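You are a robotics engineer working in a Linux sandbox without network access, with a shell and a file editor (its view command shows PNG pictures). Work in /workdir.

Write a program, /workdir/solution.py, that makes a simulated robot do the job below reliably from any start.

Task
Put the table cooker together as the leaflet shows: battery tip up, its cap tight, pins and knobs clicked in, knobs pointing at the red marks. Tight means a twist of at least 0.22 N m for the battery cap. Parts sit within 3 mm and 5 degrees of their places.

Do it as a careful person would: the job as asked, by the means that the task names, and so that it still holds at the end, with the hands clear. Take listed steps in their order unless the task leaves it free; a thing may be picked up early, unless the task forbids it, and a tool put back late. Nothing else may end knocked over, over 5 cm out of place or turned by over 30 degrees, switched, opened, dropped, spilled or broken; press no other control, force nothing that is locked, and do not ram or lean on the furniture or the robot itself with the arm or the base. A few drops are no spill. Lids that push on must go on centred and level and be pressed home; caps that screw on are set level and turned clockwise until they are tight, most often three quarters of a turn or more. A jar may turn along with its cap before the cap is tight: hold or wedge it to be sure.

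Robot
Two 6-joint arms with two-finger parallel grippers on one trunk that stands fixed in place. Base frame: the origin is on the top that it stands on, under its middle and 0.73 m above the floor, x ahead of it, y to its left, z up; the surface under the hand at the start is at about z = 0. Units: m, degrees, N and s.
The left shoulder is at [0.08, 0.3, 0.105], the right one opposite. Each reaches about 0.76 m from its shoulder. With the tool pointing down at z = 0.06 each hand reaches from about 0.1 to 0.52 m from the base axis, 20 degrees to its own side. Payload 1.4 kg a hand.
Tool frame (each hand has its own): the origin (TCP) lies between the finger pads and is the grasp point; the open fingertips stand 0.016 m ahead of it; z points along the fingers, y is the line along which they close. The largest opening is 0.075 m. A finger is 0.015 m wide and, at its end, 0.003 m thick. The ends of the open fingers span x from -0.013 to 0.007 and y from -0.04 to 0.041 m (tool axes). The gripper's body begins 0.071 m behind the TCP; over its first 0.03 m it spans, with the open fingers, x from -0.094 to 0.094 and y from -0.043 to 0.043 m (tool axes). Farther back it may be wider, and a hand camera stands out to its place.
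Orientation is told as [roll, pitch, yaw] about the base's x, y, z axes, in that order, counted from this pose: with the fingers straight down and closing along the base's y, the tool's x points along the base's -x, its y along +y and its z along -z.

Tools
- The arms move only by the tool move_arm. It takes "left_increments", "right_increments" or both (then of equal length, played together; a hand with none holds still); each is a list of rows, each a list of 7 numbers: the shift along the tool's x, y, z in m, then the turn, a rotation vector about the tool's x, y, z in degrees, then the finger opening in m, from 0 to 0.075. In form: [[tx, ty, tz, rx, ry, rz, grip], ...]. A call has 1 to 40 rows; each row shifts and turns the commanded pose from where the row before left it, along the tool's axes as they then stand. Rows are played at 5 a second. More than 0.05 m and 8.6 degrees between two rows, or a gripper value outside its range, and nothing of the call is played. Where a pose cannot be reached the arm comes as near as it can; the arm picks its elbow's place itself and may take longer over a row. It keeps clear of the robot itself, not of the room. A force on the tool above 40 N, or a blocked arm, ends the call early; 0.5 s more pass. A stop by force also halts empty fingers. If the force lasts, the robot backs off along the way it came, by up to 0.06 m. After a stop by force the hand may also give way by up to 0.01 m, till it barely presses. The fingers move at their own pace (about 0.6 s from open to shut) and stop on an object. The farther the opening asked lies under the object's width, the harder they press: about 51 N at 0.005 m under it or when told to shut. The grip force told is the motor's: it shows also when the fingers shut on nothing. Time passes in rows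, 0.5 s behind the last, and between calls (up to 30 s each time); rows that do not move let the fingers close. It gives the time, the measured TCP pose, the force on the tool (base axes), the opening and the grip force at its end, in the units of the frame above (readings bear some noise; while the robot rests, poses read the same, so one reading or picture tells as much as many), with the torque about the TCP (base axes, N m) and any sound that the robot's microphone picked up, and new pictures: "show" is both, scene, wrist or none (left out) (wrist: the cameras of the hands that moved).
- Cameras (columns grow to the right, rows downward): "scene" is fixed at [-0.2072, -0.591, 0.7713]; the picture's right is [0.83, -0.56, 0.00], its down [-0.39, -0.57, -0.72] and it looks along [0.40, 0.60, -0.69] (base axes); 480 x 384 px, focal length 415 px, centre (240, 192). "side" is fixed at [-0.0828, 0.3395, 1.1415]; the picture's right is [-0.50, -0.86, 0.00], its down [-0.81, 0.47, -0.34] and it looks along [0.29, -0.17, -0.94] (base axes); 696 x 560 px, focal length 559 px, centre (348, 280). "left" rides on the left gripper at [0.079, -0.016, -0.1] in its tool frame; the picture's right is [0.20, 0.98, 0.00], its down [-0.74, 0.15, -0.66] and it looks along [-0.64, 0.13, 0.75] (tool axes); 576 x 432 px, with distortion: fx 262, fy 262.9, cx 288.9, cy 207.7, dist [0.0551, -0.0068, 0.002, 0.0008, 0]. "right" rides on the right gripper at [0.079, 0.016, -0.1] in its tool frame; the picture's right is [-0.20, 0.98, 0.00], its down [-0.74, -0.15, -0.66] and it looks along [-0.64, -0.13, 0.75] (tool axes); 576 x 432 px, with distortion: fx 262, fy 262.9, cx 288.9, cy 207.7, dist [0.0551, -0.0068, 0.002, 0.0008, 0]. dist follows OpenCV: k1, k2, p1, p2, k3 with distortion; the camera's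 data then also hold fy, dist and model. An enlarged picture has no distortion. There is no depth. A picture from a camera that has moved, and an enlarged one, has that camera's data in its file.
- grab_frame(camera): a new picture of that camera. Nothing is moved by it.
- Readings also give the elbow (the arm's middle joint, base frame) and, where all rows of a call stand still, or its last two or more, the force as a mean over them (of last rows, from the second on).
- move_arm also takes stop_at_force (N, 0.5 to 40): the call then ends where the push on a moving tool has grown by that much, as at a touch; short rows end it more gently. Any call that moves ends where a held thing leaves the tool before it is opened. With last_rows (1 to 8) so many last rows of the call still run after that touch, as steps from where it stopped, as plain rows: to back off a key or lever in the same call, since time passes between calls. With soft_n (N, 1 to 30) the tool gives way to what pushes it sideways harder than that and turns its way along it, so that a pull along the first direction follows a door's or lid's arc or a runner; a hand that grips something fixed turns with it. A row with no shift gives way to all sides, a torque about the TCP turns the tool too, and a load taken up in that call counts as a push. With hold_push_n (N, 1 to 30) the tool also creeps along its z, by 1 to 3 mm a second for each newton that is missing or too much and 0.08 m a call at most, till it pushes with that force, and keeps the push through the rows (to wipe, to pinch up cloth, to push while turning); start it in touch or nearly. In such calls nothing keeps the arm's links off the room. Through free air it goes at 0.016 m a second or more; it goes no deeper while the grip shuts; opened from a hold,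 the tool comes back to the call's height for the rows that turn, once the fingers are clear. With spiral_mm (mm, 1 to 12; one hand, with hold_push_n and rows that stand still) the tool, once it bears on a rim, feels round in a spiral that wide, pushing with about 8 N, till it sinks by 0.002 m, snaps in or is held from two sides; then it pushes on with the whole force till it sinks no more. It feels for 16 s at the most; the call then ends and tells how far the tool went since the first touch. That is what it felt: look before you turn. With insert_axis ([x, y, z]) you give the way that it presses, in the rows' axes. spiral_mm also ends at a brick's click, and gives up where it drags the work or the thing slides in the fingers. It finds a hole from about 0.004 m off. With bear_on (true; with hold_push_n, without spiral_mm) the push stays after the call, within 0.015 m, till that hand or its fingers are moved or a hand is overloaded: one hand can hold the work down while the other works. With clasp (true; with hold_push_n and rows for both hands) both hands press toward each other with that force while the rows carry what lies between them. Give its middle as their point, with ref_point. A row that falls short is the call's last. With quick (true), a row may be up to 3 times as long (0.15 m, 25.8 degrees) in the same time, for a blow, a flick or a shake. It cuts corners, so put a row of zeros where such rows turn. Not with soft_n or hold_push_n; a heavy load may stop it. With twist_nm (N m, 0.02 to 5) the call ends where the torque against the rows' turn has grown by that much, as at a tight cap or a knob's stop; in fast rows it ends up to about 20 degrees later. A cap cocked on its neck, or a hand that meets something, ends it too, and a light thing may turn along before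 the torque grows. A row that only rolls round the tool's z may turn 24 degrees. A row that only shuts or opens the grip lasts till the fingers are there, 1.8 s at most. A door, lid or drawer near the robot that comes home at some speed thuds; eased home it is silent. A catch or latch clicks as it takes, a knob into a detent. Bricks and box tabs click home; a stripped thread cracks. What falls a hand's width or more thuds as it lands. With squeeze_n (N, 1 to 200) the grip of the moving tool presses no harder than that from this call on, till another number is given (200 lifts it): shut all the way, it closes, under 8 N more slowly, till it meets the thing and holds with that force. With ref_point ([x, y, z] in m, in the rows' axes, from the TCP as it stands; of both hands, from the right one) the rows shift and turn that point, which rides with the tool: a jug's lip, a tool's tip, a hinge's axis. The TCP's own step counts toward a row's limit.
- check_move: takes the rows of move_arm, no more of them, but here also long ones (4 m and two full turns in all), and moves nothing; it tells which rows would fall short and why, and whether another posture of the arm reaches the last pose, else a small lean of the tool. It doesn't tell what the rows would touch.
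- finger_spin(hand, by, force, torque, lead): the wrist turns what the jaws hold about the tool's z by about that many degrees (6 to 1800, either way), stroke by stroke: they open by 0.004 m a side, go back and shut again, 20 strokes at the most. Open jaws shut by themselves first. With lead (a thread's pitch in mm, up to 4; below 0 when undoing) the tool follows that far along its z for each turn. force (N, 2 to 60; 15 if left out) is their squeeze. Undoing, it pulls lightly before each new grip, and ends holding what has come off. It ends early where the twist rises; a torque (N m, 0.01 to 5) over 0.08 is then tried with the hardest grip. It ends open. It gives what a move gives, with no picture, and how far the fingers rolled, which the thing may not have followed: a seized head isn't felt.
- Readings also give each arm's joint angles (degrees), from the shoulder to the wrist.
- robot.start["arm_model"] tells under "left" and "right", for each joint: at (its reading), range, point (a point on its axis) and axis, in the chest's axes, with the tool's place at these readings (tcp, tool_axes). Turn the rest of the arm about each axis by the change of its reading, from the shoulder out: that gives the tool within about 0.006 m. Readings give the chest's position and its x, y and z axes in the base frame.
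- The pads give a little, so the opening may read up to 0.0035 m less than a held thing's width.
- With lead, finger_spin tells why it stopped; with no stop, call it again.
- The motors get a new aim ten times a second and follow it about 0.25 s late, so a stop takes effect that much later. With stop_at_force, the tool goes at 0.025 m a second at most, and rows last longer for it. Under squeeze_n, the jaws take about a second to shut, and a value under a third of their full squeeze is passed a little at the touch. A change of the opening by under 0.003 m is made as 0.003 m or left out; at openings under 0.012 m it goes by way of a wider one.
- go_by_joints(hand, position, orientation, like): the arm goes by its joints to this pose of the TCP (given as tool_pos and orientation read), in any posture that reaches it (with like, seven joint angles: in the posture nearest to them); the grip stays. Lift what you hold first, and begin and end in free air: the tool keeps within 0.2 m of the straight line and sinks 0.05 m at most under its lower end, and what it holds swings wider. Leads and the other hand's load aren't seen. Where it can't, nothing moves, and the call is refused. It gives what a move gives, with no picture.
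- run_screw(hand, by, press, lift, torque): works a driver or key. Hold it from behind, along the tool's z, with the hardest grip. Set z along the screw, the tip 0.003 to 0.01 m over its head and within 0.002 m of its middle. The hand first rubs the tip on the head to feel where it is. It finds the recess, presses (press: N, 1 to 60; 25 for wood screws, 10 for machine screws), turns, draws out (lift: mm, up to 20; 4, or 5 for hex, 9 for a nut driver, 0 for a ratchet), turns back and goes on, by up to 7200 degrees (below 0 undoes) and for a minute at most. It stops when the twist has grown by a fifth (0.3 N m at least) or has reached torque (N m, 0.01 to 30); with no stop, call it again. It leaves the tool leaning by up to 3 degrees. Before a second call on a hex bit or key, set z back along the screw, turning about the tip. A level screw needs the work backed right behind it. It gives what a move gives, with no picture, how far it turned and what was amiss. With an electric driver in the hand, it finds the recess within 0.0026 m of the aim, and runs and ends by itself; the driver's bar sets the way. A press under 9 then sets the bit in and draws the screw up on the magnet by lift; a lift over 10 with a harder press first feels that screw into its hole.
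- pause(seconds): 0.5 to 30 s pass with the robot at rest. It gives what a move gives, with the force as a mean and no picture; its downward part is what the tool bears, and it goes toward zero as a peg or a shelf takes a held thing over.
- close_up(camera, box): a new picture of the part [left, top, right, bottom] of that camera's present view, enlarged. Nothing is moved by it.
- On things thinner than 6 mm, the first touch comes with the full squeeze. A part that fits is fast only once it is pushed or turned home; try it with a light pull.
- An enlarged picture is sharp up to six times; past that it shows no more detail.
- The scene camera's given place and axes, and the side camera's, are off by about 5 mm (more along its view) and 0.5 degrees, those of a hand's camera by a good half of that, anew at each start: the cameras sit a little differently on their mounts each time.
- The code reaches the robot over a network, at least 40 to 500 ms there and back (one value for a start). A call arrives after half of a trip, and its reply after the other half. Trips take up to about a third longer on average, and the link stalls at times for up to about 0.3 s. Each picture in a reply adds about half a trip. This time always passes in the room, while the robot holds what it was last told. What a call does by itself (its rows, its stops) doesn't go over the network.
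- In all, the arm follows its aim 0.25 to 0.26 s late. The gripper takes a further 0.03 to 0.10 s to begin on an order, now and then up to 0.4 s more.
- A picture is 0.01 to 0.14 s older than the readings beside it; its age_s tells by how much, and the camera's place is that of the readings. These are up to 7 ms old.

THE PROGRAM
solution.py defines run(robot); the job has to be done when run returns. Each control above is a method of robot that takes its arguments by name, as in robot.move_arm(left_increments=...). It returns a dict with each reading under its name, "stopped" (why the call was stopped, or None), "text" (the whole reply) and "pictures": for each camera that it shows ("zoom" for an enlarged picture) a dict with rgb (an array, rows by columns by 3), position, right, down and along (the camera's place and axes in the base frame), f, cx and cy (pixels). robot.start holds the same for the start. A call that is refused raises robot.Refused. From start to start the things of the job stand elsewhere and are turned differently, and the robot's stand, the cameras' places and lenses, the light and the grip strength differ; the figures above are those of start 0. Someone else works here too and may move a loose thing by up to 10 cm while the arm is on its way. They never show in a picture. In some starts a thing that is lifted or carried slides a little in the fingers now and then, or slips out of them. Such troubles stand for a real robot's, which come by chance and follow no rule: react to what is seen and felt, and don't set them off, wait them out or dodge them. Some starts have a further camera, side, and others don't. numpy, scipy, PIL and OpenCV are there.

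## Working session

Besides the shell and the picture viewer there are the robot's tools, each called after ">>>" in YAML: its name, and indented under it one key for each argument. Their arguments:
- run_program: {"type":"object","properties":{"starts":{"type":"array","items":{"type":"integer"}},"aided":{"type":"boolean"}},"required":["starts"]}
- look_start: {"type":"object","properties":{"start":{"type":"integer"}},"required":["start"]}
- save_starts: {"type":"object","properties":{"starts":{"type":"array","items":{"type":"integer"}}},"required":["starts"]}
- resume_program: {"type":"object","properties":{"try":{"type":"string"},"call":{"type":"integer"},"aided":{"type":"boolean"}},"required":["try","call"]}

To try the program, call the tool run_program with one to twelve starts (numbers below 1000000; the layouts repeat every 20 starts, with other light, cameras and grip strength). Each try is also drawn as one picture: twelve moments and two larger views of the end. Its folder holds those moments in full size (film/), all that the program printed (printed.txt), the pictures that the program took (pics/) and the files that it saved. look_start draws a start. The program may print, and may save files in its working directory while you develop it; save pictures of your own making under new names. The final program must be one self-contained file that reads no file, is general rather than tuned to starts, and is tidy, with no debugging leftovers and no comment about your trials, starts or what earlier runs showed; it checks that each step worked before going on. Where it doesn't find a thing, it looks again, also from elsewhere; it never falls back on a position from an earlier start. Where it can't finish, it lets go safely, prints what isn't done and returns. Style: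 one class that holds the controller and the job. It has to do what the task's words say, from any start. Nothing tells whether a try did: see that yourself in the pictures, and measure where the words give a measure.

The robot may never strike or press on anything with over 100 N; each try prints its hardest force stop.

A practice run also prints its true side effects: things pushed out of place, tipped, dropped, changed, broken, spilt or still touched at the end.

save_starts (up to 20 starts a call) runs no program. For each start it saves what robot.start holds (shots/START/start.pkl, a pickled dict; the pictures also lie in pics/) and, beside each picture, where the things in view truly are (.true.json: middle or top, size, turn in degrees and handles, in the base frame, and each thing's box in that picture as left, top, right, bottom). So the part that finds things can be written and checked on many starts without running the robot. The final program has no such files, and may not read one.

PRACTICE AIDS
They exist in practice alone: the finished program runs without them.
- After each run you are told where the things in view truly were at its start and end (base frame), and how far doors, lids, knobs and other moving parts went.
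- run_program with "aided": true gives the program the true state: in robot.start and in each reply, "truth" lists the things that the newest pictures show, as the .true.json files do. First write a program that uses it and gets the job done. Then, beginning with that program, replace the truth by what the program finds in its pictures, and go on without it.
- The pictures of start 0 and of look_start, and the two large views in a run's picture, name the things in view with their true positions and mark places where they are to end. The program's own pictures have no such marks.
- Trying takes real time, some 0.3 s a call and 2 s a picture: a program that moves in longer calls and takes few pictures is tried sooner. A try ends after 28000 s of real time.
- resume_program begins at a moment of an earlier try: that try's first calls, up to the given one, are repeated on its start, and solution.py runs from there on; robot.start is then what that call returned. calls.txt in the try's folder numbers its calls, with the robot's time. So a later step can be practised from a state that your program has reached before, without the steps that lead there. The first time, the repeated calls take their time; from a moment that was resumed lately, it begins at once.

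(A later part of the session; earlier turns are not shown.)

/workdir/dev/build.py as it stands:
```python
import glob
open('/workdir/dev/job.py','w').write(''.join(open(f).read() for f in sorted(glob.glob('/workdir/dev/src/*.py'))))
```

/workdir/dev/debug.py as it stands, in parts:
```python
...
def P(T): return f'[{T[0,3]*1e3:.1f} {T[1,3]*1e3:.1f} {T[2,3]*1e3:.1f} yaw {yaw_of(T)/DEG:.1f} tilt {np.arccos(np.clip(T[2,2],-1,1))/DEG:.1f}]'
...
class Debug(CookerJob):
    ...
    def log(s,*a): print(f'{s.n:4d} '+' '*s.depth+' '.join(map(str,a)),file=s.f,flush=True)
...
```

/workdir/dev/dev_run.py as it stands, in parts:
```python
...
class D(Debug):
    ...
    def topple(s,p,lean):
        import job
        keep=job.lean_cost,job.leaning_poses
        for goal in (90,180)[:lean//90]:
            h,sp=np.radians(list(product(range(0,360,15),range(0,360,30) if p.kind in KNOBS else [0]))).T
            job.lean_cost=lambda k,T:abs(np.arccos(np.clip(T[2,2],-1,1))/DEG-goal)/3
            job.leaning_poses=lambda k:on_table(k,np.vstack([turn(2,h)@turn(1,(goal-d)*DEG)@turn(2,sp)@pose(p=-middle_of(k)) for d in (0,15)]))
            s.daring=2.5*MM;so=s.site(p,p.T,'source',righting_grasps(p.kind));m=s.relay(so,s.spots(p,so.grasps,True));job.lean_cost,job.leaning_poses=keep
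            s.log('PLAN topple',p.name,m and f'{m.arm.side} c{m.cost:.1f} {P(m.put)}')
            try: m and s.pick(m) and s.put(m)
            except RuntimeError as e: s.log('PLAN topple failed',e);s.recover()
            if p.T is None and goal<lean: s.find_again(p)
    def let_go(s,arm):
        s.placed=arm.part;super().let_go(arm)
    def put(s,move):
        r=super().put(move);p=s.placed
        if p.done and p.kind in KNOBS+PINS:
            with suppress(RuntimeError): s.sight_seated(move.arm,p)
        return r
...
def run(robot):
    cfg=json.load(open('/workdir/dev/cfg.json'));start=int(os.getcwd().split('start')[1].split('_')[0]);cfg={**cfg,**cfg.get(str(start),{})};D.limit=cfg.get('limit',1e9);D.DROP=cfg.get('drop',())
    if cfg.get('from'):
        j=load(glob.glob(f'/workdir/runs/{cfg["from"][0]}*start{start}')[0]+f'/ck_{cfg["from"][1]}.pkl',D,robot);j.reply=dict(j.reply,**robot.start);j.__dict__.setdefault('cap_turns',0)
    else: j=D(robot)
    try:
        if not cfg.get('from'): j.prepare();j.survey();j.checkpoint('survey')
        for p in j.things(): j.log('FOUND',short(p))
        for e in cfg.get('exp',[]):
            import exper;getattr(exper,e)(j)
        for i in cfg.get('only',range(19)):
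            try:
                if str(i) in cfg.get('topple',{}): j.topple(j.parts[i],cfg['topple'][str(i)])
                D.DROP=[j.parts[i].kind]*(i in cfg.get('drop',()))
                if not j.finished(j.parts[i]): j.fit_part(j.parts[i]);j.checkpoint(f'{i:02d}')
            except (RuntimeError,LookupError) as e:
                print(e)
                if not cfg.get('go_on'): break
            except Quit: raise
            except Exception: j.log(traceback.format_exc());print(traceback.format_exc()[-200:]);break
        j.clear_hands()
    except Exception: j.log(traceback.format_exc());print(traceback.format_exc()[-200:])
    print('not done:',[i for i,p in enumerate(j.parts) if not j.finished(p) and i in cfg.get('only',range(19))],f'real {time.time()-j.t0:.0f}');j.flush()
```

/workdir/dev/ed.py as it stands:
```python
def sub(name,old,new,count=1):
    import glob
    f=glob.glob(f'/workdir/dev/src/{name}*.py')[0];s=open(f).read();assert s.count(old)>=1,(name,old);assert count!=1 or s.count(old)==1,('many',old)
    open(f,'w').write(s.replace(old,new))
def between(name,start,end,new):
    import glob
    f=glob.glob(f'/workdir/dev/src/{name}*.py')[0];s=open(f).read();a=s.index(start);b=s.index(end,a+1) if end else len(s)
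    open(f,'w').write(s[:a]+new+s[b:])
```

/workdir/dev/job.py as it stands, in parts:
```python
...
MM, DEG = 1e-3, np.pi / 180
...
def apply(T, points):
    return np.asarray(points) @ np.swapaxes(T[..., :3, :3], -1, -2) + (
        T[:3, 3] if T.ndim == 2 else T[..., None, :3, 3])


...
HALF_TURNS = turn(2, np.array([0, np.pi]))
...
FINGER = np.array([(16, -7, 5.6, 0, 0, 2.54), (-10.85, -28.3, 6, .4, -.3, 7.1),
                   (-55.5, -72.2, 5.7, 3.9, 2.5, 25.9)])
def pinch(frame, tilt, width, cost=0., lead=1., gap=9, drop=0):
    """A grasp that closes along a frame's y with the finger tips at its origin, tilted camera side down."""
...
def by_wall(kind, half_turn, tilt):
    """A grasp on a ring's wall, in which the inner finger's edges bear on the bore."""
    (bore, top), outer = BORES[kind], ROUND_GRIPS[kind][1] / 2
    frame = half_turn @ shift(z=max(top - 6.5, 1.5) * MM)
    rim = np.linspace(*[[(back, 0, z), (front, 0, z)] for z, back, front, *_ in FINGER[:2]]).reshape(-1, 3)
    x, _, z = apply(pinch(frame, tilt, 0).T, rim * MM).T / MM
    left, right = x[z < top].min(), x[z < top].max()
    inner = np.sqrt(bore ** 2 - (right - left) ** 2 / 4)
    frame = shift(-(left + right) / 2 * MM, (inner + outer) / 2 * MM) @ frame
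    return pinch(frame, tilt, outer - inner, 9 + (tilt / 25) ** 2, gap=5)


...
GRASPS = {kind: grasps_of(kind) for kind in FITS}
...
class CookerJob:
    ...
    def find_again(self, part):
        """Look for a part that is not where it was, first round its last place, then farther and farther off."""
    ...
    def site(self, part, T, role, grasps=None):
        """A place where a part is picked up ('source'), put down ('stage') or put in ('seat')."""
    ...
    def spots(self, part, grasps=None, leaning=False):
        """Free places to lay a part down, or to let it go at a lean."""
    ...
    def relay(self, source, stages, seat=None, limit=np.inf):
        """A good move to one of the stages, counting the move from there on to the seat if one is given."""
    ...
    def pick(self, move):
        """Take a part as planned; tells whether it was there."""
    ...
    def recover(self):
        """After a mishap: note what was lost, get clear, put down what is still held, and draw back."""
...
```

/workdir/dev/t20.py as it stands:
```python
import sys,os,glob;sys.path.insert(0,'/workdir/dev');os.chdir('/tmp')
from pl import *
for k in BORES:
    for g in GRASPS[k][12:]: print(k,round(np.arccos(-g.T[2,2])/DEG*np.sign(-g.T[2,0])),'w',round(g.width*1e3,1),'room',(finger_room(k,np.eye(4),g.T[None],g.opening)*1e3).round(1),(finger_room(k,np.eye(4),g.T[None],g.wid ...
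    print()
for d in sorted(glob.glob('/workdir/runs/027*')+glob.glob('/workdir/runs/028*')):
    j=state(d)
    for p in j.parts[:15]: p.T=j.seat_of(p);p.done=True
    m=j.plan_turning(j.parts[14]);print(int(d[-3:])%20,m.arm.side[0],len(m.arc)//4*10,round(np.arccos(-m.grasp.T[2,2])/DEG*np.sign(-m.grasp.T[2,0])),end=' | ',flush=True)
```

```bash
cd /workdir/dev; python - <<'EOF'
from ed import *
sub('3',"""    rim = np.linspace(*[[(back, 0, z), (front, 0, z)] for z, back, front, *_ in FINGER[:2]]).reshape(-1, 3)
    x, _, z = apply(pinch(frame, tilt, 0).T, rim * MM).T / MM
""","""    pad = np.linspace(*[np.linspace((back, 0, z), (front, 0, z)) for z, back, front, *_ in FINGER[:2]])
    x, _, z = apply(pinch(frame, tilt, 0).T, pad.reshape(-1, 3) * MM).T / MM
""")
s=open('dev_run.py').read()
s=s.replace("    def let_go(s,arm):","""    def wall(s,p,tilts):
        for t in tilts:
            try:
                if p.T is None: s.find_again(p)
                G=[by_wall(p.kind,R,t) for R in HALF_TURNS];s.daring=0;so=s.site(p,p.T,'source',G);m=s.relay(so,s.spots(p,G)[:60])
                s.log('PLAN wall',p.name,t,m and f'{m.arm.side} c{m.cost:.1f} w{m.grasp.width*1e3:.1f} {P(m.take)} {P(m.put)}')
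                m and s.pick(m) and s.put(m)
            except RuntimeError as e: s.log('PLAN wall failed',e);s.recover()
    def let_go(s,arm):""")
s=s.replace("""                D.DROP=[j.parts[i].kind]""","""                if str(i) in cfg.get('wall',{}): j.wall(j.parts[i],cfg['wall'][str(i)]);continue
                D.DROP=[j.parts[i].kind]""")
s=s.replace("""    if cfg.get('from'):
        j=load""","""    import job
    if cfg.get('t0'): job.GRASPS['cap']=job.GRASPS['cap'][:1]
    if cfg.get('thread'): job.CAP_THREAD=cfg['thread']
    if cfg.get('from'):
        j=load""")
open('dev_run.py','w').write(s)
EOF
python build.py; python lint.py; sed -i 's/^for d in sorted.*/for d in []:/' t20.py; timeout 100 python t20.py; head -12 debug.py | cut -c1-200
cat > cfg.json <<'EOF'
{"limit":1300,"go_on":1,"only":[13,14],
"242":{"t0":1},"262":{"t0":1},"282":{},"245":{"thread":2.4},"247":{"thread":2.4},"251":{"thread":2.4},
"200":{"only":[6,4],"wall":{"4":[0,30]}},
"241":{"only":[6,15,4],"wall":{"6":[15,30,42],"15":[0,15],"4":[15,42]}},
"243":{"only":[15,6,4],"wall":{"6":[0,-12,30],"15":[30,42,-12],"4":[-12]}},
"246":{"only":[4,16,6],"wall":{"6":[42,15],"16":[15,30,0],"4":[30,0]}},
"253":{"only":[6,15,4],"wall":{"6":[30,0,15],"15":[42,15],"4":[15,30]}},
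"265":{"only":[15,16]}}
EOF
```

```text
2704 lines
flame ring 0 w 10.5 room [4.4] [-0.] | flame ring 0 w 10.5 room [4.4] [-0.] | flame ring 15 w 10.0 room [4.8] [-0.] | flame ring 15 w 10.0 room [4.8] [-0.] | flame ring 30 w 9.9 room [4.9] [-0.] | flame ring 30 w 9.9 room [4.9] [-0.] | flame ring 42 w 9.6 room [4.5] [-0.] | flame ring 42 w 9.6 room [4.5] [-0.] | flame ring -12 w 11.1 room [3.6] [-0.] | flame ring -12 w 11.1 room [3.6] [-0.] | 
ring cover 0 w 14.9 room [3.8] [-0.] | ring cover 0 w 14.9 room [3.8] [-0.] | ring cover 15 w 14.3 room [4.5] [-0.] | ring cover 15 w 14.3 room [4.5] [-0.] | ring cover 30 w 14.1 room [4.7] [-0.] | ring cover 30 w 14.1 room [4.7] [-0.] | ring cover 42 w 13.8 room [4.1] [-0.] | ring cover 42 w 13.8 room [4.1] [-0.] | ring cover -12 w 15.7 room [2.6] [-0.] | ring cover -12 w 15.7 room [2.6] [-0.] | 
collar 0 w 14.2 room [1.8] [-0.1] | collar 0 w 14.2 room [1.8] [-0.1] | collar 15 w 13.0 room [2.8] [-0.] | collar 15 w 13.0 room [2.8] [-0.] | collar 30 w 12.3 room [2.6] [-0.4] | collar 30 w 12.3 room [2.6] [-0.4] | collar 42 w 11.8 room [2.5] [-0.1] | collar 42 w 11.8 room [2.5] [-0.1] | collar -12 w 15.3 room [0.3] [-0.] | collar -12 w 15.3 room [0.3] [-0.] | 
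"""development wrapper: logs, overlays, checkpoints"""
import sys,os,time,pickle,traceback,functools,subprocess
os.environ.setdefault('OMP_NUM_THREADS','1');os.environ.setdefault('OPENBLAS_NUM_THREADS','1')
import job
from job import *
cv2.setNumThreads(1)
np.set_printoptions(precision=2,suppress=True,linewidth=220)
PAL=np.array([(200,160,110),(255,255,255),(0,0,0),(255,255,0),(255,120,0),(255,0,0),(0,0,255),(130,70,60)],np.uint8)
UN=np.array([1e3]*3+[1/DEG]*3)
def gam(a,g=.65): return (255*(a/255.)**g).astype(np.uint8)
def draw(view,solids,T,scenery=(),im=None,col=(0,255,0),px=8):
    if im is None: im=gam(view.rgb)
```

>>> run_program:
  starts: [242,262,282,245,247,251,200,241,243,246,253,265]

```text
start 242: the program ran to its end; ended at 1053 s after 479 calls; force stops 0; side effects: ck cap is still touched; picture: runs/029_start242/film.png
truly, at the start (base frame, m): table cooker middle [0.336, 0.315, 0.044], turned -90.0 degrees; drip pan middle [0.153, 0.065, 0.009], turned 91.0 degrees; burner head middle [0.164, 0.585, 0.01], turned -53.0 degrees; inner flame crown middle [0.178, -0.212, 0.011], turned 147.0 degrees; brass flame ring middle [0.302, 0.687, 0.006], turned 112.0 degrees; flame ring cover middle [0.433, 0.644, 0.006], turned 99.0 degrees; crown cover middle [0.58, -0.164, 0.007], turned -138.0 degrees; wind guard middle [0.559, 0.062, 0.011], turned 165.0 degrees; pot rest middle [0.464, 0.515, 0.032], turned -90.0 degrees; pot rest middle [0.426, 0.516, 0.032], turned -90.0 degrees; pot rest middle [0.388, 0.516, 0.032], turned -90.0 degrees; pot rest middle [0.35, 0.516, 0.032], turned -90.0 degrees; battery middle [0.474, -0.078, 0.031], turned 123.0 degrees; knob collar middle [0.414, 0.059, 0.004], turned 110.0 degrees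; knob collar middle [0.141, -0.128, 0.004], turned 126.0 degrees; spark plug middle [0.361, 0.623, 0.006], turned -12.0 degrees
truly, at the end (base frame, m): table cooker middle [0.336, 0.315, 0.044], turned -90.0 degrees; drip pan middle [0.153, 0.065, 0.009], turned 91.0 degrees; burner head middle [0.164, 0.585, 0.01], turned -53.0 degrees; inner flame crown middle [0.178, -0.212, 0.011], turned 147.0 degrees; brass flame ring middle [0.302, 0.687, 0.006], turned 112.0 degrees; flame ring cover middle [0.433, 0.644, 0.006], turned 99.0 degrees; crown cover middle [0.58, -0.164, 0.007], turned -138.0 degrees; wind guard middle [0.559, 0.062, 0.011], turned 165.0 degrees; pot rest middle [0.464, 0.515, 0.032], turned -90.0 degrees; pot rest middle [0.426, 0.516, 0.032], turned -90.0 degrees; pot rest middle [0.388, 0.516, 0.032], turned -90.0 degrees; pot rest middle [0.35, 0.516, 0.032], turned -90.0 degrees; battery middle [0.39, 0.22, 0.045], turned -148.0 degrees; knob collar middle [0.414, 0.059, 0.004], turned 110.0 degrees; knob collar middle [0.141, -0.128, 0.004], turned 126.0 degrees; spark plug middle [0.361, 0.623, 0.006], turned -12.0 degrees
"/workdir/dev/dev_run.py", line 86, in call
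    if time.time()-s.t0>s.limit: raise Quit('real time limit')
                                 ^^^^^^^^^^^^^^^^^^^^^^^^^^^^^
dev_run.Quit: real time limit

not done: [14] real 1302

start 262: the program ran to its end; ended at 979 s after 446 calls; force stops 0; side effects: none; picture: runs/029_start262/film.png
truly, at the start (base frame, m): table cooker middle [0.336, 0.315, 0.044], turned -90.0 degrees; drip pan middle [0.153, 0.065, 0.009], turned 91.0 degrees; burner head middle [0.164, 0.585, 0.01], turned -53.0 degrees; inner flame crown middle [0.178, -0.212, 0.011], turned 147.0 degrees; brass flame ring middle [0.302, 0.687, 0.006], turned 112.0 degrees; flame ring cover middle [0.433, 0.644, 0.006], turned 99.0 degrees; crown cover middle [0.58, -0.164, 0.007], turned -138.0 degrees; wind guard middle [0.559, 0.062, 0.011], turned 165.0 degrees; pot rest middle [0.464, 0.515, 0.032], turned -90.0 degrees; pot rest middle [0.426, 0.516, 0.032], turned -90.0 degrees; pot rest middle [0.388, 0.516, 0.032], turned -90.0 degrees; pot rest middle [0.35, 0.516, 0.032], turned -90.0 degrees; battery middle [0.474, -0.078, 0.031], turned 123.0 degrees; knob collar middle [0.414, 0.059, 0.004], turned 110.0 degrees; knob collar middle [0.141, -0.128, 0.004], turned 126.0 degrees; battery cap middle [0.291, 0.095, 0.009], turned -13.0 degrees
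truly, at the end (base frame, m): table cooker middle [0.336, 0.315, 0.044], turned -90.0 degrees; drip pan middle [0.153, 0.065, 0.009], turned 91.0 degrees; burner head middle [0.164, 0.585, 0.01], turned -53.0 degrees; inner flame crown middle [0.178, -0.212, 0.011], turned 147.0 degrees; brass flame ring middle [0.302, 0.687, 0.006], turned 112.0 degrees; flame ring cover middle [0.433, 0.644, 0.006], turned 99.0 degrees; crown cover middle [0.58, -0.164, 0.007], turned -138.0 degrees; wind guard middle [0.559, 0.062, 0.011], turned 165.0 degrees; pot rest middle [0.464, 0.515, 0.032], turned -90.0 degrees; pot rest middle [0.426, 0.516, 0.032], turned -90.0 degrees; pot rest middle [0.388, 0.516, 0.032], turned -90.0 degrees; pot rest middle [0.35, 0.516, 0.032], turned -90.0 degrees; battery middle [0.39, 0.219, 0.044], turned 112.0 degrees; knob collar middle [0.414, 0.059, 0.004], turned 110.0 degrees; knob collar middle [0.141, -0.128, 0.004], turned 126.0 degrees; spark plug middle [0.361, 0.623, 0.006], turned -12.0 degrees
The cap is tight after 2.12 turns.
not done: [] real 1265

start 282: the program ran to its end; ended at 616 s after 264 calls; force stops 0; side effects: none; picture: runs/029_start282/film.png
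truly, at the start (base frame, m): table cooker middle [0.336, 0.315, 0.044], turned -90.0 degrees; drip pan middle [0.153, 0.065, 0.009], turned 91.0 degrees; burner head middle [0.164, 0.585, 0.01], turned -53.0 degrees; inner flame crown middle [0.178, -0.212, 0.011], turned 147.0 degrees; brass flame ring middle [0.302, 0.687, 0.006], turned 112.0 degrees; flame ring cover middle [0.433, 0.644, 0.006], turned 99.0 degrees; crown cover middle [0.58, -0.164, 0.007], turned -138.0 degrees; wind guard middle [0.559, 0.062, 0.011], turned 165.0 degrees; pot rest middle [0.464, 0.515, 0.032], turned -90.0 degrees; pot rest middle [0.426, 0.516, 0.032], turned -90.0 degrees; pot rest middle [0.388, 0.516, 0.032], turned -90.0 degrees; pot rest middle [0.35, 0.516, 0.032], turned -90.0 degrees; battery middle [0.474, -0.078, 0.031], turned 123.0 degrees; knob collar middle [0.414, 0.059, 0.004], turned 110.0 degrees; knob collar middle [0.141, -0.128, 0.004], turned 126.0 degrees; flame sensor middle [0.166, 0.68, 0.006], turned -173.0 degrees
truly, at the end (base frame, m): table cooker middle [0.336, 0.315, 0.044], turned -90.0 degrees; drip pan middle [0.153, 0.065, 0.009], turned 91.0 degrees; burner head middle [0.164, 0.585, 0.01], turned -53.0 degrees; inner flame crown middle [0.178, -0.212, 0.011], turned 147.0 degrees; brass flame ring middle [0.302, 0.687, 0.006], turned 112.0 degrees; flame ring cover middle [0.433, 0.644, 0.006], turned 99.0 degrees; crown cover middle [0.58, -0.164, 0.007], turned -138.0 degrees; wind guard middle [0.559, 0.062, 0.011], turned 165.0 degrees; pot rest middle [0.464, 0.515, 0.032], turned -90.0 degrees; pot rest middle [0.426, 0.516, 0.032], turned -90.0 degrees; pot rest middle [0.388, 0.516, 0.032], turned -90.0 degrees; pot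 rest middle [0.35, 0.516, 0.032], turned -90.0 degrees; knob collar middle [0.414, 0.059, 0.004], turned 110.0 degrees; knob collar middle [0.141, -0.128, 0.004], turned 126.0 degrees; spark plug middle [0.361, 0.623, 0.006], turned -12.0 degrees; flame sensor middle [0.166, 0.68, 0.006], turned -173.0 degrees
The cap is tight after 2.06 turns.
not done: [] real 858

start 245: the program ran to its end; ended at 963 s after 473 calls; force stops 0; side effects: ck cap is still touched; picture: runs/029_start245/film.png
truly, at the start (base frame, m): table cooker middle [0.376, 0.13, 0.044], turned -93.0 degrees; drip pan middle [0.281, -0.106, 0.009], turned -89.0 degrees; burner head middle [0.165, 0.408, 0.01], turned 95.0 degrees; inner flame crown middle [0.039, -0.112, 0.011], turned 16.0 degrees; brass flame ring middle [0.33, 0.454, 0.006], turned 125.0 degrees; flame ring cover middle [0.453, 0.432, 0.006], turned -112.0 degrees; crown cover middle [0.627, -0.256, 0.007], turned -34.0 degrees; wind guard middle [0.464, -0.141, 0.011], turned 4.0 degrees; pot rest middle [0.453, 0.329, 0.032], turned -90.0 degrees; pot rest middle [0.415, 0.329, 0.032], turned -90.0 degrees; pot rest middle [0.377, 0.329, 0.032], turned -90.0 degrees; pot rest middle [0.339, 0.329, 0.032], turned -90.0 degrees; battery middle [0.568, -0.265, 0.031], turned -9.0 degrees; knob collar middle [0.151, -0.294, 0.004], turned -68.0 degrees; knob collar middle [0.197, 0.027, 0.004], turned 0.0 degrees; spark plug middle [0.452, 0.426, 0.008], turned -59.0 degrees
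truly, at the end (base frame, m): table cooker middle [0.377, 0.13, 0.044], turned -93.0 degrees; drip pan middle [0.281, -0.106, 0.009], turned -89.0 degrees; burner head middle [0.165, 0.408, 0.01], turned 95.0 degrees; inner flame crown middle [0.039, -0.112, 0.011], turned 16.0 degrees; brass flame ring middle [0.33, 0.454, 0.006], turned 125.0 degrees; flame ring cover middle [0.453, 0.432, 0.006], turned -112.0 degrees; crown cover middle [0.627, -0.256, 0.007], turned -34.0 degrees; wind guard middle [0.464, -0.141, 0.011], turned 4.0 degrees; pot rest middle [0.453, 0.329, 0.032], turned -90.0 degrees; pot rest middle [0.415, 0.329, 0.032], turned -90.0 degrees; pot rest middle [0.377, 0.329, 0.032], turned -90.0 degrees; pot rest middle [0.339, 0.329, 0.032], turned -90.0 degrees; battery middle [0.427, 0.032, 0.044], turned -2.0 degrees; knob collar middle [0.151, -0.294, 0.004], turned -68.0 degrees; knob collar middle [0.197, 0.027, 0.004], turned 0.0 degrees; spark plug middle [0.452, 0.426, 0.008], turned -59.0 degrees
"/workdir/dev/dev_run.py", line 86, in call
    if time.time()-s.t0>s.limit: raise Quit('real time limit')
                                 ^^^^^^^^^^^^^^^^^^^^^^^^^^^^^
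dev_run.Quit: real time limit

not done: [14] real 1300

start 247: the program ran to its end; ended at 949 s after 397 calls; force stops 0; side effects: none; picture: runs/029_start247/film.png
truly, at the start (base frame, m): table cooker middle [0.319, 0.16, 0.044], turned -91.0 degrees; drip pan middle [0.267, -0.079, 0.009], turned -89.0 degrees; burner head middle [0.314, 0.46, 0.01], turned 78.0 degrees; inner flame crown middle [0.129, -0.096, 0.011], turned 148.0 degrees; brass flame ring middle [0.404, 0.442, 0.006], turned -174.0 degrees; flame ring cover middle [0.182, 0.55, 0.006], turned -97.0 degrees; crown cover middle [0.426, -0.192, 0.007], turned 8.0 degrees; wind guard middle [0.542, -0.095, 0.011], turned -79.0 degrees; pot rest middle [0.432, 0.354, 0.032], turned -93.0 degrees; pot rest middle [0.394, 0.356, 0.032], turned -93.0 degrees; pot rest middle [0.356, 0.357, 0.032], turned -93.0 degrees; pot rest middle [0.318, 0.359, 0.032], turned -93.0 degrees; battery middle [0.426, -0.303, 0.031], turned -58.0 degrees; knob collar middle [0.203, -0.234, 0.004], turned -4.0 degrees; knob collar middle [0.274, -0.346, 0.004], turned -14.0 degrees; spark plug middle [0.425, 0.52, 0.006], turned 103.0 degrees
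truly, at the end (base frame, m): table cooker middle [0.32, 0.16, 0.044], turned -91.0 degrees; drip pan middle [0.267, -0.079, 0.009], turned -89.0 degrees; burner head middle [0.314, 0.46, 0.01], turned 78.0 degrees; inner flame crown middle [0.129, -0.096, 0.011], turned 148.0 degrees; brass flame ring middle [0.404, 0.442, 0.006], turned -174.0 degrees; flame ring cover middle [0.182, 0.55, 0.006], turned -97.0 degrees; crown cover middle [0.426, -0.192, 0.007], turned 8.0 degrees; wind guard middle [0.542, -0.095, 0.011], turned -79.0 degrees; pot rest middle [0.432, 0.354, 0.032], turned -93.0 degrees; pot rest middle [0.394, 0.356, 0.032], turned -93.0 degrees; pot rest middle [0.356, 0.357, 0.032], turned -93.0 degrees; battery middle [0.373, 0.065, 0.044], turned -10.0 degrees; knob collar middle [0.203, -0.234, 0.004], turned -4.0 degrees; knob collar middle [0.274, -0.346, 0.004], turned -14.0 degrees; spark plug middle [0.425, 0.52, 0.006], turned 103.0 degrees; flame sensor middle [0.328, 0.518, 0.006], turned -7.0 degrees
The cap is tight after 2.17 turns.
not done: [] real 1259

start 251: the program ran to its end; ended at 906 s after 402 calls; force stops 0; side effects: none; picture: runs/029_start251/film.png
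truly, at the start (base frame, m): table cooker middle [0.329, 0.13, 0.044], turned -85.0 degrees; drip pan middle [0.251, -0.131, 0.009], turned -91.0 degrees; burner head middle [0.294, 0.486, 0.01], turned 173.0 degrees; inner flame crown middle [0.299, -0.405, 0.011], turned 111.0 degrees; brass flame ring middle [0.378, 0.512, 0.006], turned -93.0 degrees; flame ring cover middle [0.388, 0.414, 0.006], turned 122.0 degrees; crown cover middle [0.461, -0.273, 0.007], turned 44.0 degrees; wind guard middle [0.503, -0.134, 0.011], turned 77.0 degrees; pot rest middle [0.453, 0.329, 0.032], turned -90.0 degrees; pot rest middle [0.415, 0.329, 0.032], turned -90.0 degrees; pot rest middle [0.377, 0.329, 0.032], turned -90.0 degrees; pot rest middle [0.339, 0.329, 0.032], turned -90.0 degrees; battery middle [0.434, -0.365, 0.031], turned -17.0 degrees; knob collar middle [0.115, -0.176, 0.004], turned -28.0 degrees; knob collar middle [0.276, -0.322, 0.004], turned 163.0 degrees; spark plug middle [0.496, 0.18, 0.006], turned -150.0 degrees
truly, at the end (base frame, m): table cooker middle [0.329, 0.13, 0.044], turned -85.0 degrees; drip pan middle [0.251, -0.131, 0.009], turned -91.0 degrees; burner head middle [0.294, 0.486, 0.01], turned 173.0 degrees; inner flame crown middle [0.299, -0.405, 0.011], turned 111.0 degrees; brass flame ring middle [0.378, 0.512, 0.006], turned -93.0 degrees; flame ring cover middle [0.388, 0.414, 0.006], turned 122.0 degrees; crown cover middle [0.461, -0.273, 0.007], turned 44.0 degrees; wind guard middle [0.503, -0.134, 0.011], turned 77.0 degrees; pot rest middle [0.453, 0.329, 0.032], turned -90.0 degrees; pot rest middle [0.415, 0.329, 0.032], turned -90.0 degrees; pot rest middle [0.377, 0.329, 0.032], turned -90.0 degrees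; pot rest middle [0.339, 0.329, 0.032], turned -90.0 degrees; battery middle [0.392, 0.04, 0.044], turned 18.0 degrees; knob collar middle [0.115, -0.176, 0.004], turned -28.0 degrees; knob collar middle [0.276, -0.322, 0.004], turned 163.0 degrees; spark plug middle [0.496, 0.18, 0.006], turned -150.0 degrees
The cap is tight after 2.12 turns.
not done: [] real 1188

start 200: the program ran to its end; ended at 1032 s after 448 calls; force stops 0; side effects: none; picture: runs/029_start200/film.png
truly, at the start (base frame, m): table cooker middle [0.268, 0.17, 0.044], turned -87.0 degrees; drip pan middle [0.201, -0.1, 0.009], turned -94.0 degrees; burner head middle [-0.035, 0.418, 0.01], turned 75.0 degrees; inner flame crown middle [0.168, -0.331, 0.011], turned -174.0 degrees; brass flame ring middle [0.281, 0.522, 0.006], turned 103.0 degrees; flame ring cover middle [0.459, 0.523, 0.006], turned 173.0 degrees; crown cover middle [-0.067, -0.226, 0.007], turned 153.0 degrees; wind guard middle [0.411, -0.06, 0.011], turned -89.0 degrees; pot rest middle [0.378, 0.418, 0.032], turned -82.0 degrees; pot rest middle [0.341, 0.413, 0.032], turned -82.0 degrees; pot rest middle [0.303, 0.407, 0.032], turned -82.0 degrees; pot rest middle [0.265, 0.402, 0.032], turned -82.0 degrees; battery middle [0.405, -0.284, 0.031], turned -100.0 degrees; knob collar middle [0.261, -0.238, 0.004], turned -21.0 degrees; knob collar middle [0.461, -0.214, 0.004], turned -124.0 degrees; spark plug middle [0.102, 0.552, 0.006], turned -106.0 degrees
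truly, at the end (base frame, m): table cooker middle [0.268, 0.17, 0.044], turned -87.0 degrees; drip pan middle [0.201, -0.1, 0.009], turned -94.0 degrees; burner head middle [-0.035, 0.418, 0.01], turned 75.0 degrees; inner flame crown middle [0.168, -0.331, 0.011], turned -174.0 degrees; brass flame ring middle [0.281, 0.522, 0.006], turned 103.0 degrees; flame ring cover middle [0.38, 0.495, 0.006], turned -156.0 degrees; crown cover middle [-0.067, -0.226, 0.007], turned 153.0 degrees; wind guard middle [0.411, -0.06, 0.011], turned -89.0 degrees; pot rest middle [0.378, 0.418, 0.032], turned -82.0 degrees; pot rest middle [0.341, 0.413, 0.032], turned -82.0 degrees; pot rest middle [0.303, 0.407, 0.032], turned -82.0 degrees; pot rest middle [0.265, 0.402, 0.032], turned -82.0 degrees; battery middle [0.405, -0.284, 0.031], turned -100.0 degrees; knob collar middle [0.261, -0.238, 0.004], turned -21.0 degrees; knob collar middle [0.461, -0.214, 0.004], turned -124.0 degrees; spark plug middle [0.102, 0.552, 0.006], turned -106.0 degrees
"/workdir/dev/dev_run.py", line 86, in call
    if time.time()-s.t0>s.limit: raise Quit('real time limit')
                                 ^^^^^^^^^^^^^^^^^^^^^^^^^^^^^
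dev_run.Quit: real time limit

not done: [4, 6] real 1300

start 241: the program ran to its end; ended at 545 s after 225 calls; force stops 0; side effects: none; picture: runs/029_start241/film.png
truly, at the start (base frame, m): table cooker middle [0.266, 0.21, 0.044], turned -92.0 degrees; drip pan middle [0.164, -0.033, 0.009], turned -86.0 degrees; burner head middle [0.241, 0.495, 0.01], turned -163.0 degrees; inner flame crown middle [0.389, -0.142, 0.011], turned 165.0 degrees; brass flame ring middle [0.185, 0.61, 0.006], turned -105.0 degrees; flame ring cover middle [0.342, 0.564, 0.006], turned -47.0 degrees; crown cover middle [0.446, -0.279, 0.007], turned -109.0 degrees; wind guard middle [0.38, -0.034, 0.011], turned -93.0 degrees; pot rest middle [0.333, 0.405, 0.032], turned -90.0 degrees; pot rest middle [0.295, 0.405, 0.032], turned -90.0 degrees; pot rest middle [0.257, 0.405, 0.032], turned -90.0 degrees; pot rest middle [0.219, 0.406, 0.032], turned -90.0 degrees; battery middle [0.493, -0.212, 0.031], turned 4.0 degrees; knob collar middle [-0.014, -0.162, 0.004], turned 131.0 degrees; knob collar middle [0.275, -0.276, 0.004], turned -8.0 degrees; spark plug middle [0.022, 0.543, 0.006], turned -145.0 degrees
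truly, at the end (base frame, m): table cooker middle [0.266, 0.21, 0.044], turned -92.0 degrees; drip pan middle [0.164, -0.033, 0.009], turned -86.0 degrees; burner head middle [0.241, 0.495, 0.01], turned -163.0 degrees; inner flame crown middle [0.389, -0.142, 0.011], turned 165.0 degrees; brass flame ring middle [0.498, 0.597, 0.006], turned -144.0 degrees; flame ring cover middle [0.476, -0.137, 0.006], turned -156.0 degrees; crown cover middle [0.446, -0.279, 0.007], turned -109.0 degrees; wind guard middle [0.38, -0.034, 0.011], turned -93.0 degrees; pot rest middle [0.333, 0.405, 0.032], turned -90.0 degrees; pot rest middle [0.295, 0.405, 0.032], turned -90.0 degrees; pot rest middle [0.257, 0.405, 0.032], turned -90.0 degrees; pot rest middle [0.219, 0.406, 0.032], turned -90.0 degrees; battery middle [0.493, -0.212, 0.031], turned 4.0 degrees; knob collar middle [-0.014, -0.162, 0.004], turned 131.0 degrees; knob collar middle [0.275, -0.276, 0.004], turned -8.0 degrees; spark plug middle [0.022, 0.543, 0.006], turned -145.0 degrees
not done: [4, 6, 15] real 648

start 243: the program ran to its end; ended at 635 s after 295 calls; force stops 0; side effects: none; picture: runs/029_start243/film.png
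truly, at the start (base frame, m): table cooker middle [0.298, 0.128, 0.044], turned -86.0 degrees; drip pan middle [0.283, -0.125, 0.009], turned -90.0 degrees; burner head middle [0.231, 0.508, 0.01], turned 12.0 degrees; inner flame crown middle [0.495, -0.252, 0.011], turned 33.0 degrees; brass flame ring middle [0.334, 0.463, 0.006], turned -117.0 degrees; flame ring cover middle [0.181, 0.362, 0.006], turned 130.0 degrees; crown cover middle [0.161, -0.277, 0.007], turned 14.0 degrees; wind guard middle [0.492, -0.119, 0.011], turned -94.0 degrees; pot rest middle [0.466, 0.352, 0.032], turned -89.0 degrees; pot rest middle [0.428, 0.351, 0.032], turned -89.0 degrees; pot rest middle [0.39, 0.35, 0.032], turned -89.0 degrees; pot rest middle [0.352, 0.349, 0.032], turned -89.0 degrees; battery middle [0.463, -0.323, 0.031], turned -53.0 degrees; knob collar middle [0.151, -0.065, 0.004], turned 161.0 degrees; knob collar middle [0.055, -0.149, 0.004], turned -41.0 degrees; flame sensor middle [0.42, 0.421, 0.006], turned -2.0 degrees
truly, at the end (base frame, m): table cooker middle [0.298, 0.128, 0.044], turned -86.0 degrees; drip pan middle [0.283, -0.125, 0.009], turned -90.0 degrees; burner head middle [0.231, 0.508, 0.01], turned 12.0 degrees; inner flame crown middle [0.495, -0.252, 0.011], turned 33.0 degrees; brass flame ring middle [0.081, -0.079, 0.006], turned -116.0 degrees; flame ring cover middle [0.417, 0.476, 0.006], turned 1.0 degrees; crown cover middle [0.161, -0.277, 0.007], turned 14.0 degrees; wind guard middle [0.492, -0.119, 0.011], turned -94.0 degrees; pot rest middle [0.466, 0.352, 0.032], turned -89.0 degrees; pot rest middle [0.428, 0.351, 0.032], turned -89.0 degrees; pot rest middle [0.39, 0.35, 0.032], turned -89.0 degrees; pot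 rest middle [0.352, 0.349, 0.032], turned -89.0 degrees; battery middle [0.463, -0.323, 0.031], turned -53.0 degrees; knob collar middle [0.119, 0.01, 0.004], turned 116.0 degrees; knob collar middle [0.055, -0.149, 0.004], turned -41.0 degrees; battery cap middle [0.412, -0.247, 0.009], turned -86.0 degrees
not done: [4, 6, 15] real 811

start 246: the program ran to its end; ended at 820 s after 351 calls; force stops 0; side effects: none; picture: runs/029_start246/film.png
truly, at the start (base frame, m): table cooker middle [0.317, 0.323, 0.044], turned -94.0 degrees; drip pan middle [0.283, 0.075, 0.009], turned -90.0 degrees; burner head middle [0.423, 0.625, 0.01], turned -95.0 degrees; inner flame crown middle [0.501, -0.09, 0.011], turned -112.0 degrees; brass flame ring middle [0.204, 0.638, 0.006], turned 54.0 degrees; flame ring cover middle [0.544, 0.694, 0.006], turned -152.0 degrees; crown cover middle [0.615, -0.162, 0.007], turned 158.0 degrees; wind guard middle [0.568, 0.04, 0.011], turned -147.0 degrees; pot rest middle [0.367, 0.521, 0.032], turned -90.0 degrees; pot rest middle [0.329, 0.521, 0.032], turned -90.0 degrees; pot rest middle [0.291, 0.521, 0.032], turned -90.0 degrees; pot rest middle [0.253, 0.521, 0.032], turned -90.0 degrees; battery middle [0.44, -0.153, 0.031], turned -157.0 degrees; knob collar middle [0.23, -0.125, 0.004], turned 5.0 degrees; knob collar middle [0.096, 0.021, 0.004], turned -74.0 degrees; spark plug middle [0.468, 0.284, 0.006], turned 129.0 degrees
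truly, at the end (base frame, m): table cooker middle [0.317, 0.323, 0.044], turned -94.0 degrees; drip pan middle [0.283, 0.075, 0.009], turned -90.0 degrees; burner head middle [0.423, 0.625, 0.01], turned -95.0 degrees; inner flame crown middle [0.501, -0.09, 0.011], turned -112.0 degrees; brass flame ring middle [0.235, -0.031, 0.006], turned -38.0 degrees; flame ring cover middle [0.544, 0.694, 0.006], turned -152.0 degrees; crown cover middle [0.615, -0.162, 0.007], turned 158.0 degrees; wind guard middle [0.568, 0.04, 0.011], turned -147.0 degrees; pot rest middle [0.367, 0.521, 0.032], turned -90.0 degrees; pot rest middle [0.329, 0.521, 0.032], turned -90.0 degrees; pot rest middle [0.291, 0.521, 0.032], turned -90.0 degrees; pot rest middle [0.253, 0.521, 0.032], turned -90.0 degrees; battery middle [0.44, -0.153, 0.031], turned -157.0 degrees; knob collar middle [0.259, -0.09, 0.004], turned 95.0 degrees; knob collar middle [0.096, 0.021, 0.004], turned -74.0 degrees; spark plug middle [0.468, 0.284, 0.006], turned 129.0 degrees
not done: [4, 6, 16] real 990

start 253: the program ran to its end; ended at 588 s after 245 calls; force stops 0; side effects: none; picture: runs/029_start253/film.png
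truly, at the start (base frame, m): table cooker middle [0.366, 0.319, 0.044], turned -86.0 degrees; drip pan middle [0.296, 0.076, 0.009], turned -91.0 degrees; burner head middle [0.147, 0.479, 0.01], turned 52.0 degrees; inner flame crown middle [0.277, -0.052, 0.011], turned 115.0 degrees; brass flame ring middle [0.383, 0.651, 0.006], turned 112.0 degrees; flame ring cover middle [0.521, 0.691, 0.006], turned -26.0 degrees; crown cover middle [0.442, -0.068, 0.007], turned -53.0 degrees; wind guard middle [0.514, 0.064, 0.011], turned -99.0 degrees; pot rest middle [0.457, 0.568, 0.032], turned -81.0 degrees; pot rest middle [0.419, 0.563, 0.032], turned -81.0 degrees; pot rest middle [0.382, 0.557, 0.032], turned -81.0 degrees; pot rest middle [0.344, 0.551, 0.032], turned -81.0 degrees; battery middle [0.541, -0.186, 0.031], turned -124.0 degrees; knob collar middle [0.258, -0.177, 0.004], turned -98.0 degrees; knob collar middle [0.349, -0.07, 0.004], turned 70.0 degrees; spark plug middle [0.208, 0.641, 0.006], turned -119.0 degrees
truly, at the end (base frame, m): table cooker middle [0.366, 0.319, 0.044], turned -86.0 degrees; drip pan middle [0.296, 0.076, 0.009], turned -91.0 degrees; burner head middle [0.147, 0.479, 0.01], turned 52.0 degrees; inner flame crown middle [0.277, -0.052, 0.011], turned 115.0 degrees; brass flame ring middle [0.241, -0.121, 0.006], turned 78.0 degrees; flame ring cover middle [0.521, 0.691, 0.006], turned -26.0 degrees; crown cover middle [0.442, -0.068, 0.007], turned -53.0 degrees; wind guard middle [0.514, 0.064, 0.011], turned -99.0 degrees; pot rest middle [0.457, 0.568, 0.032], turned -81.0 degrees; pot rest middle [0.419, 0.563, 0.032], turned -81.0 degrees; pot rest middle [0.382, 0.557, 0.032], turned -81.0 degrees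; pot rest middle [0.344, 0.551, 0.032], turned -81.0 degrees; battery middle [0.541, -0.186, 0.031], turned -124.0 degrees; knob collar middle [0.142, -0.001, 0.004], turned -18.0 degrees; knob collar middle [0.349, -0.07, 0.004], turned 70.0 degrees; flame sensor middle [0.151, 0.667, 0.006], turned 130.0 degrees
not done: [4, 6, 15] real 689

start 265: the program ran to its end; ended at 792 s after 355 calls; force stops 0; side effects: none; picture: runs/029_start265/film.png
truly, at the start (base frame, m): table cooker middle [0.376, 0.13, 0.044], turned -93.0 degrees; drip pan middle [0.281, -0.106, 0.009], turned -89.0 degrees; burner head middle [0.165, 0.408, 0.01], turned 95.0 degrees; inner flame crown middle [0.039, -0.112, 0.011], turned 16.0 degrees; brass flame ring middle [0.33, 0.454, 0.006], turned 125.0 degrees; flame ring cover middle [0.453, 0.432, 0.006], turned -112.0 degrees; crown cover middle [0.627, -0.256, 0.007], turned -34.0 degrees; wind guard middle [0.464, -0.141, 0.011], turned 4.0 degrees; pot rest middle [0.453, 0.329, 0.032], turned -90.0 degrees; pot rest middle [0.415, 0.329, 0.032], turned -90.0 degrees; pot rest middle [0.377, 0.329, 0.032], turned -90.0 degrees; pot rest middle [0.339, 0.329, 0.032], turned -90.0 degrees; battery middle [0.568, -0.265, 0.031], turned -9.0 degrees; knob collar middle [0.151, -0.294, 0.004], turned -68.0 degrees; knob collar middle [0.197, 0.027, 0.004], turned 0.0 degrees; spark plug middle [0.452, 0.426, 0.008], turned -59.0 degrees
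truly, at the end (base frame, m): table cooker middle [0.376, 0.13, 0.044], turned -93.0 degrees; drip pan middle [0.281, -0.106, 0.009], turned -89.0 degrees; burner head middle [0.165, 0.408, 0.01], turned 95.0 degrees; inner flame crown middle [0.039, -0.112, 0.011], turned 16.0 degrees; brass flame ring middle [0.33, 0.454, 0.006], turned 125.0 degrees; flame ring cover middle [0.453, 0.432, 0.006], turned -112.0 degrees; crown cover middle [0.627, -0.256, 0.007], turned -34.0 degrees; wind guard middle [0.464, -0.141, 0.011], turned 4.0 degrees; pot rest middle [0.453, 0.329, 0.032], turned -90.0 degrees; pot rest middle [0.415, 0.329, 0.032], turned -90.0 degrees; pot rest middle [0.377, 0.329, 0.032], turned -90.0 degrees; pot rest middle [0.339, 0.329, 0.032], turned -90.0 degrees; battery middle [0.568, -0.265, 0.031], turned -9.0 degrees; knob collar middle [0.299, 0.039, 0.06], turned -105.0 degrees; knob collar middle [0.357, 0.035, 0.06], turned -42.0 degrees; spark plug middle [0.452, 0.426, 0.008], turned -59.0 degrees
not done: [] real 1092
```

```bash
cd /workdir/runs; for s in 245 247 251; do echo == $s; grep -E "STROKE|PLAN|! advance|crack|EXTRA" 029_start$s/log.txt | sed 's/ q \[.*//' | cut -c1-130 | tail -32 ; done; echo == 242; grep -E "STROKE" 029_start242/log.txt | awk '{printf "%s%s ", substr($3,1,1), $5}'; echo; echo == 262;  grep -E "STROKE" 029_start262/log.txt | awk '{printf "%s%s ", substr($3,1,1), $5}'
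```

```text
== 245
 227   PLAN battery  right final=True c2.6 t30 [569.5 -266.4 0.0 yaw 10.0 tilt 0.0] -> [428.8 33.7 13.5 yaw 17.4 tilt 0.0] cpu 0
 266   PLAN cap  right final=True c0.7 t-20 [437.6 -300.7 0.0 yaw 80.0 tilt 0.0] -> [428.8 33.7 64.0 yaw -72.6 tilt 0.0] cpu 0
 299   PLAN turn left stroke 80 t10
 314     STROKE True turned 79.4 T [-0.05, -0.44, 0.1] F [-12.2, 8.5, -0.1]
 323     STROKE True turned 79.3 T [0.0, -0.11, 0.1] F [-8.2, 5.0, -0.1]
 331     STROKE True turned 79.0 T [-0.05, -0.03, 0.11] F [-9.7, 7.5, -0.4]
 339     STROKE True turned 79.6 T [0.08, -0.18, 0.13] F [-10.6, 6.5, -0.1]
 347     STROKE True turned 79.1 T [0.09, 0.19, 0.11] F [-8.4, 6.5, -0.1]
 355     STROKE True turned 79.7 T [-0.18, -0.13, 0.09] F [-7.5, 5.6, -0.4]
 363     STROKE True turned 79.1 T [0.04, -0.11, 0.13] F [-6.2, 4.4, 0.6]
 371     STROKE True turned 79.5 T [-0.09, -0.08, 0.1] F [-3.7, 2.7, 0.0]
 379     STROKE True turned 79.0 T [0.1, 0.23, 0.1] F [-4.8, 3.4, -0.5]
 387     STROKE False turned 15.4 T [0.1, 0.0, -0.13] F [-0.2, -0.1, 0.1]
 396     STROKE False turned 9.8 T [-0.09, -0.13, -0.03] F [-0.1, -0.2, 0.4]
 404     STROKE True turned 15.1 T [0.17, 0.04, 0.81] F [1.0, -1.7, 1.5]
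 413     STROKE False turned 0.8 T [-0.31, -0.17, -0.04] F [-0.6, 1.5, -0.4]
 420     STROKE False turned 0.3 T [-0.29, -0.13, 0.05] F [-0.2, 0.0, -0.1]
 427     STROKE False turned 7.8 T [-0.19, 0.0, 0.07] F [0.0, 0.8, 1.2]
 434     STROKE True turned 13.1 T [0.06, 0.08, 1.1] F [2.4, -1.5, 2.0]
 442     STROKE False turned 0.3 T [0.21, -0.02, 0.07] F [0.3, -1.7, 0.6]
 450     STROKE False turned 0.2 T [0.01, -0.06, 0.08] F [0.5, 0.4, 0.8]
 458     STROKE False turned 10.6 T [-0.23, -0.06, 0.04] F [0.5, 1.0, -0.1]
 467     STROKE False turned 0.3 T [-0.15, -0.09, 0.04] F [-0.3, 0.9, 0.4]
 473  ! advance: Quit('real time limit')
== 247
 148   PLAN battery  right final=True c2.7 t30 [427.0 -308.8 0.0 yaw 10.0 tilt 0.0] -> [373.9 65.9 13.5 yaw 58.5 tilt 0.0] cpu 0
 187   PLAN cap  right final=True c0.9 t-20 [347.0 -214.9 0.0 yaw 90.0 tilt 0.0] -> [373.9 65.9 64.0 yaw 168.5 tilt 0.0] cpu 0
 204   PLAN cap  right final=True c0.9 t-20 [368.9 -275.8 0.0 yaw 125.0 tilt 0.0] -> [373.9 65.9 64.0 yaw 168.5 tilt 0.0] cpu 0
 209     PLAN hemmed 1 False
 235   PLAN turn left stroke 150 t10
 251     STROKE True turned 149.1 T [-0.05, -0.42, 0.1] F [-5.5, 2.4, 0.7]
 260     STROKE True turned 149.7 T [-0.17, -0.37, 0.09] F [-6.9, 4.6, 0.6]
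 270     STROKE True turned 149.1 T [-0.32, -0.9, 0.07] F [-3.5, 0.8, 1.0]
 279     STROKE True turned 149.2 T [-0.21, -0.73, 0.11] F [-7.6, 4.5, -0.4]
 288     STROKE False turned 140.0 T [-0.01, -0.4, 0.04] F [-1.2, 0.6, 0.0]
 296     STROKE False turned 1.5 T [-0.31, -0.45, 0.05] F [0.4, -0.1, 0.9]
 303     STROKE False turned 6.5 T [0.48, 0.31, 0.03] F [1.3, -0.4, 0.4]
 310     STROKE True turned 14.8 T [0.21, 0.1, 0.88] F [-0.3, -3.1, 1.6]
 318     STROKE False turned 0.2 T [0.04, -0.12, 0.08] F [-0.4, -0.2, 0.3]
 328     STROKE False turned 0.3 T [0.32, 0.16, 0.15] F [1.0, -0.4, 0.2]
 335     STROKE False turned 0.5 T [0.07, -0.04, 0.12] F [-0.3, -0.5, 0.4]
 342     STROKE False turned 2.5 T [-0.25, -0.35, 0.08] F [0.2, 0.2, 0.7]
 350     STROKE True turned 15.2 T [0.23, 0.06, 0.79] F [-2.2, 0.6, 0.1]
 358     STROKE False turned 0.3 T [-0.38, -0.4, 0.1] F [-0.8, 0.2, -0.4]
 366     STROKE False turned 0.2 T [0.02, -0.06, 0.06] F [-0.9, 0.4, 0.3]
 376     STROKE False turned 0.2 T [-0.13, -0.26, 0.09] F [-0.1, 0.2, 0.8]
 384     STROKE False turned 0.7 T [-0.02, -0.16, 0.1] F [-0.1, 0.4, 0.2]
 392     STROKE False turned 2.8 T [0.05, 0.01, 0.06] F [1.3, -0.1, 0.7]
== 251
 207   PLAN battery  right final=True c1.9 t20 [434.8 -369.7 0.0 yaw 10.0 tilt 0.0] -> [394.1 40.7 13.5 yaw 45.1 tilt 0.0] cpu 0
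 244   PLAN cap  right final=True c0.8 t-20 [394.5 -273.7 0.0 yaw 80.0 tilt 0.0] -> [394.1 40.7 64.0 yaw -64.9 tilt 0.0] cpu 0
 278   PLAN turn left stroke 140 t10
 296     STROKE True turned 139.2 T [0.05, -0.17, 0.08] F [-8.9, 5.6, -0.3]
 306     STROKE True turned 139.0 T [-0.05, -0.06, 0.13] F [-9.5, 6.0, 0.1]
 315     STROKE True turned 139.8 T [-0.19, -0.82, 0.16] F [-7.0, 5.1, 0.3]
 325     STROKE True turned 139.3 T [-0.21, -0.53, 0.12] F [-4.5, 4.0, 0.6]
 334     STROKE True turned 139.0 T [0.04, -0.03, 0.09] F [-7.1, 5.7, -0.4]
 343     STROKE False turned 40.6 T [0.34, 0.12, -0.09] F [0.1, -0.7, 1.2]
 352     STROKE False turned 3.5 T [0.26, 0.29, -0.01] F [0.8, -1.2, 1.0]
 360     STROKE True turned 14.7 T [0.28, 0.06, 0.94] F [3.7, -4.1, 5.3]
 369     STROKE False turned 0.2 T [0.35, 0.25, 0.01] F [0.8, 0.4, -0.4]
 376     STROKE False turned 0.2 T [-0.23, -0.22, 0.08] F [-0.1, 0.0, 1.0]
 383     STROKE False turned 1.4 T [-0.06, -0.1, 0.08] F [-0.4, 0.4, 0.5]
 390     STROKE False turned 1.9 T [0.51, 0.25, 0.06] F [0.5, -1.2, 0.3]
 397     STROKE False turned 3.9 T [-0.12, -0.12, 0.05] F [0.3, 0.1, -0.4]
== 242
F32.0 F16.3 F5.4 F9.9 F0.9 F7.7 T20.1 F5.4 T19.4 F28.4 T19.5 F5.9 F8.3 F12.8 F7.2 T19.9 F3.7 T19.9 F2.5 T19.7 F29.6 T19.4 F6.0 T19.5 F3.6 T19.5 F23.1 T19.7 F5.8 F15.5 F2.9 F20.2 F8.1 
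== 262
F14.9 T19.6 F15.2 T19.7 F30.0 T19.4 F3.5 T19.4 F9.5 F11.6 T19.4 T149.2 F4.5 T19.3 T149.5 T150.0 F107.2 F0.2 F0.3 
```

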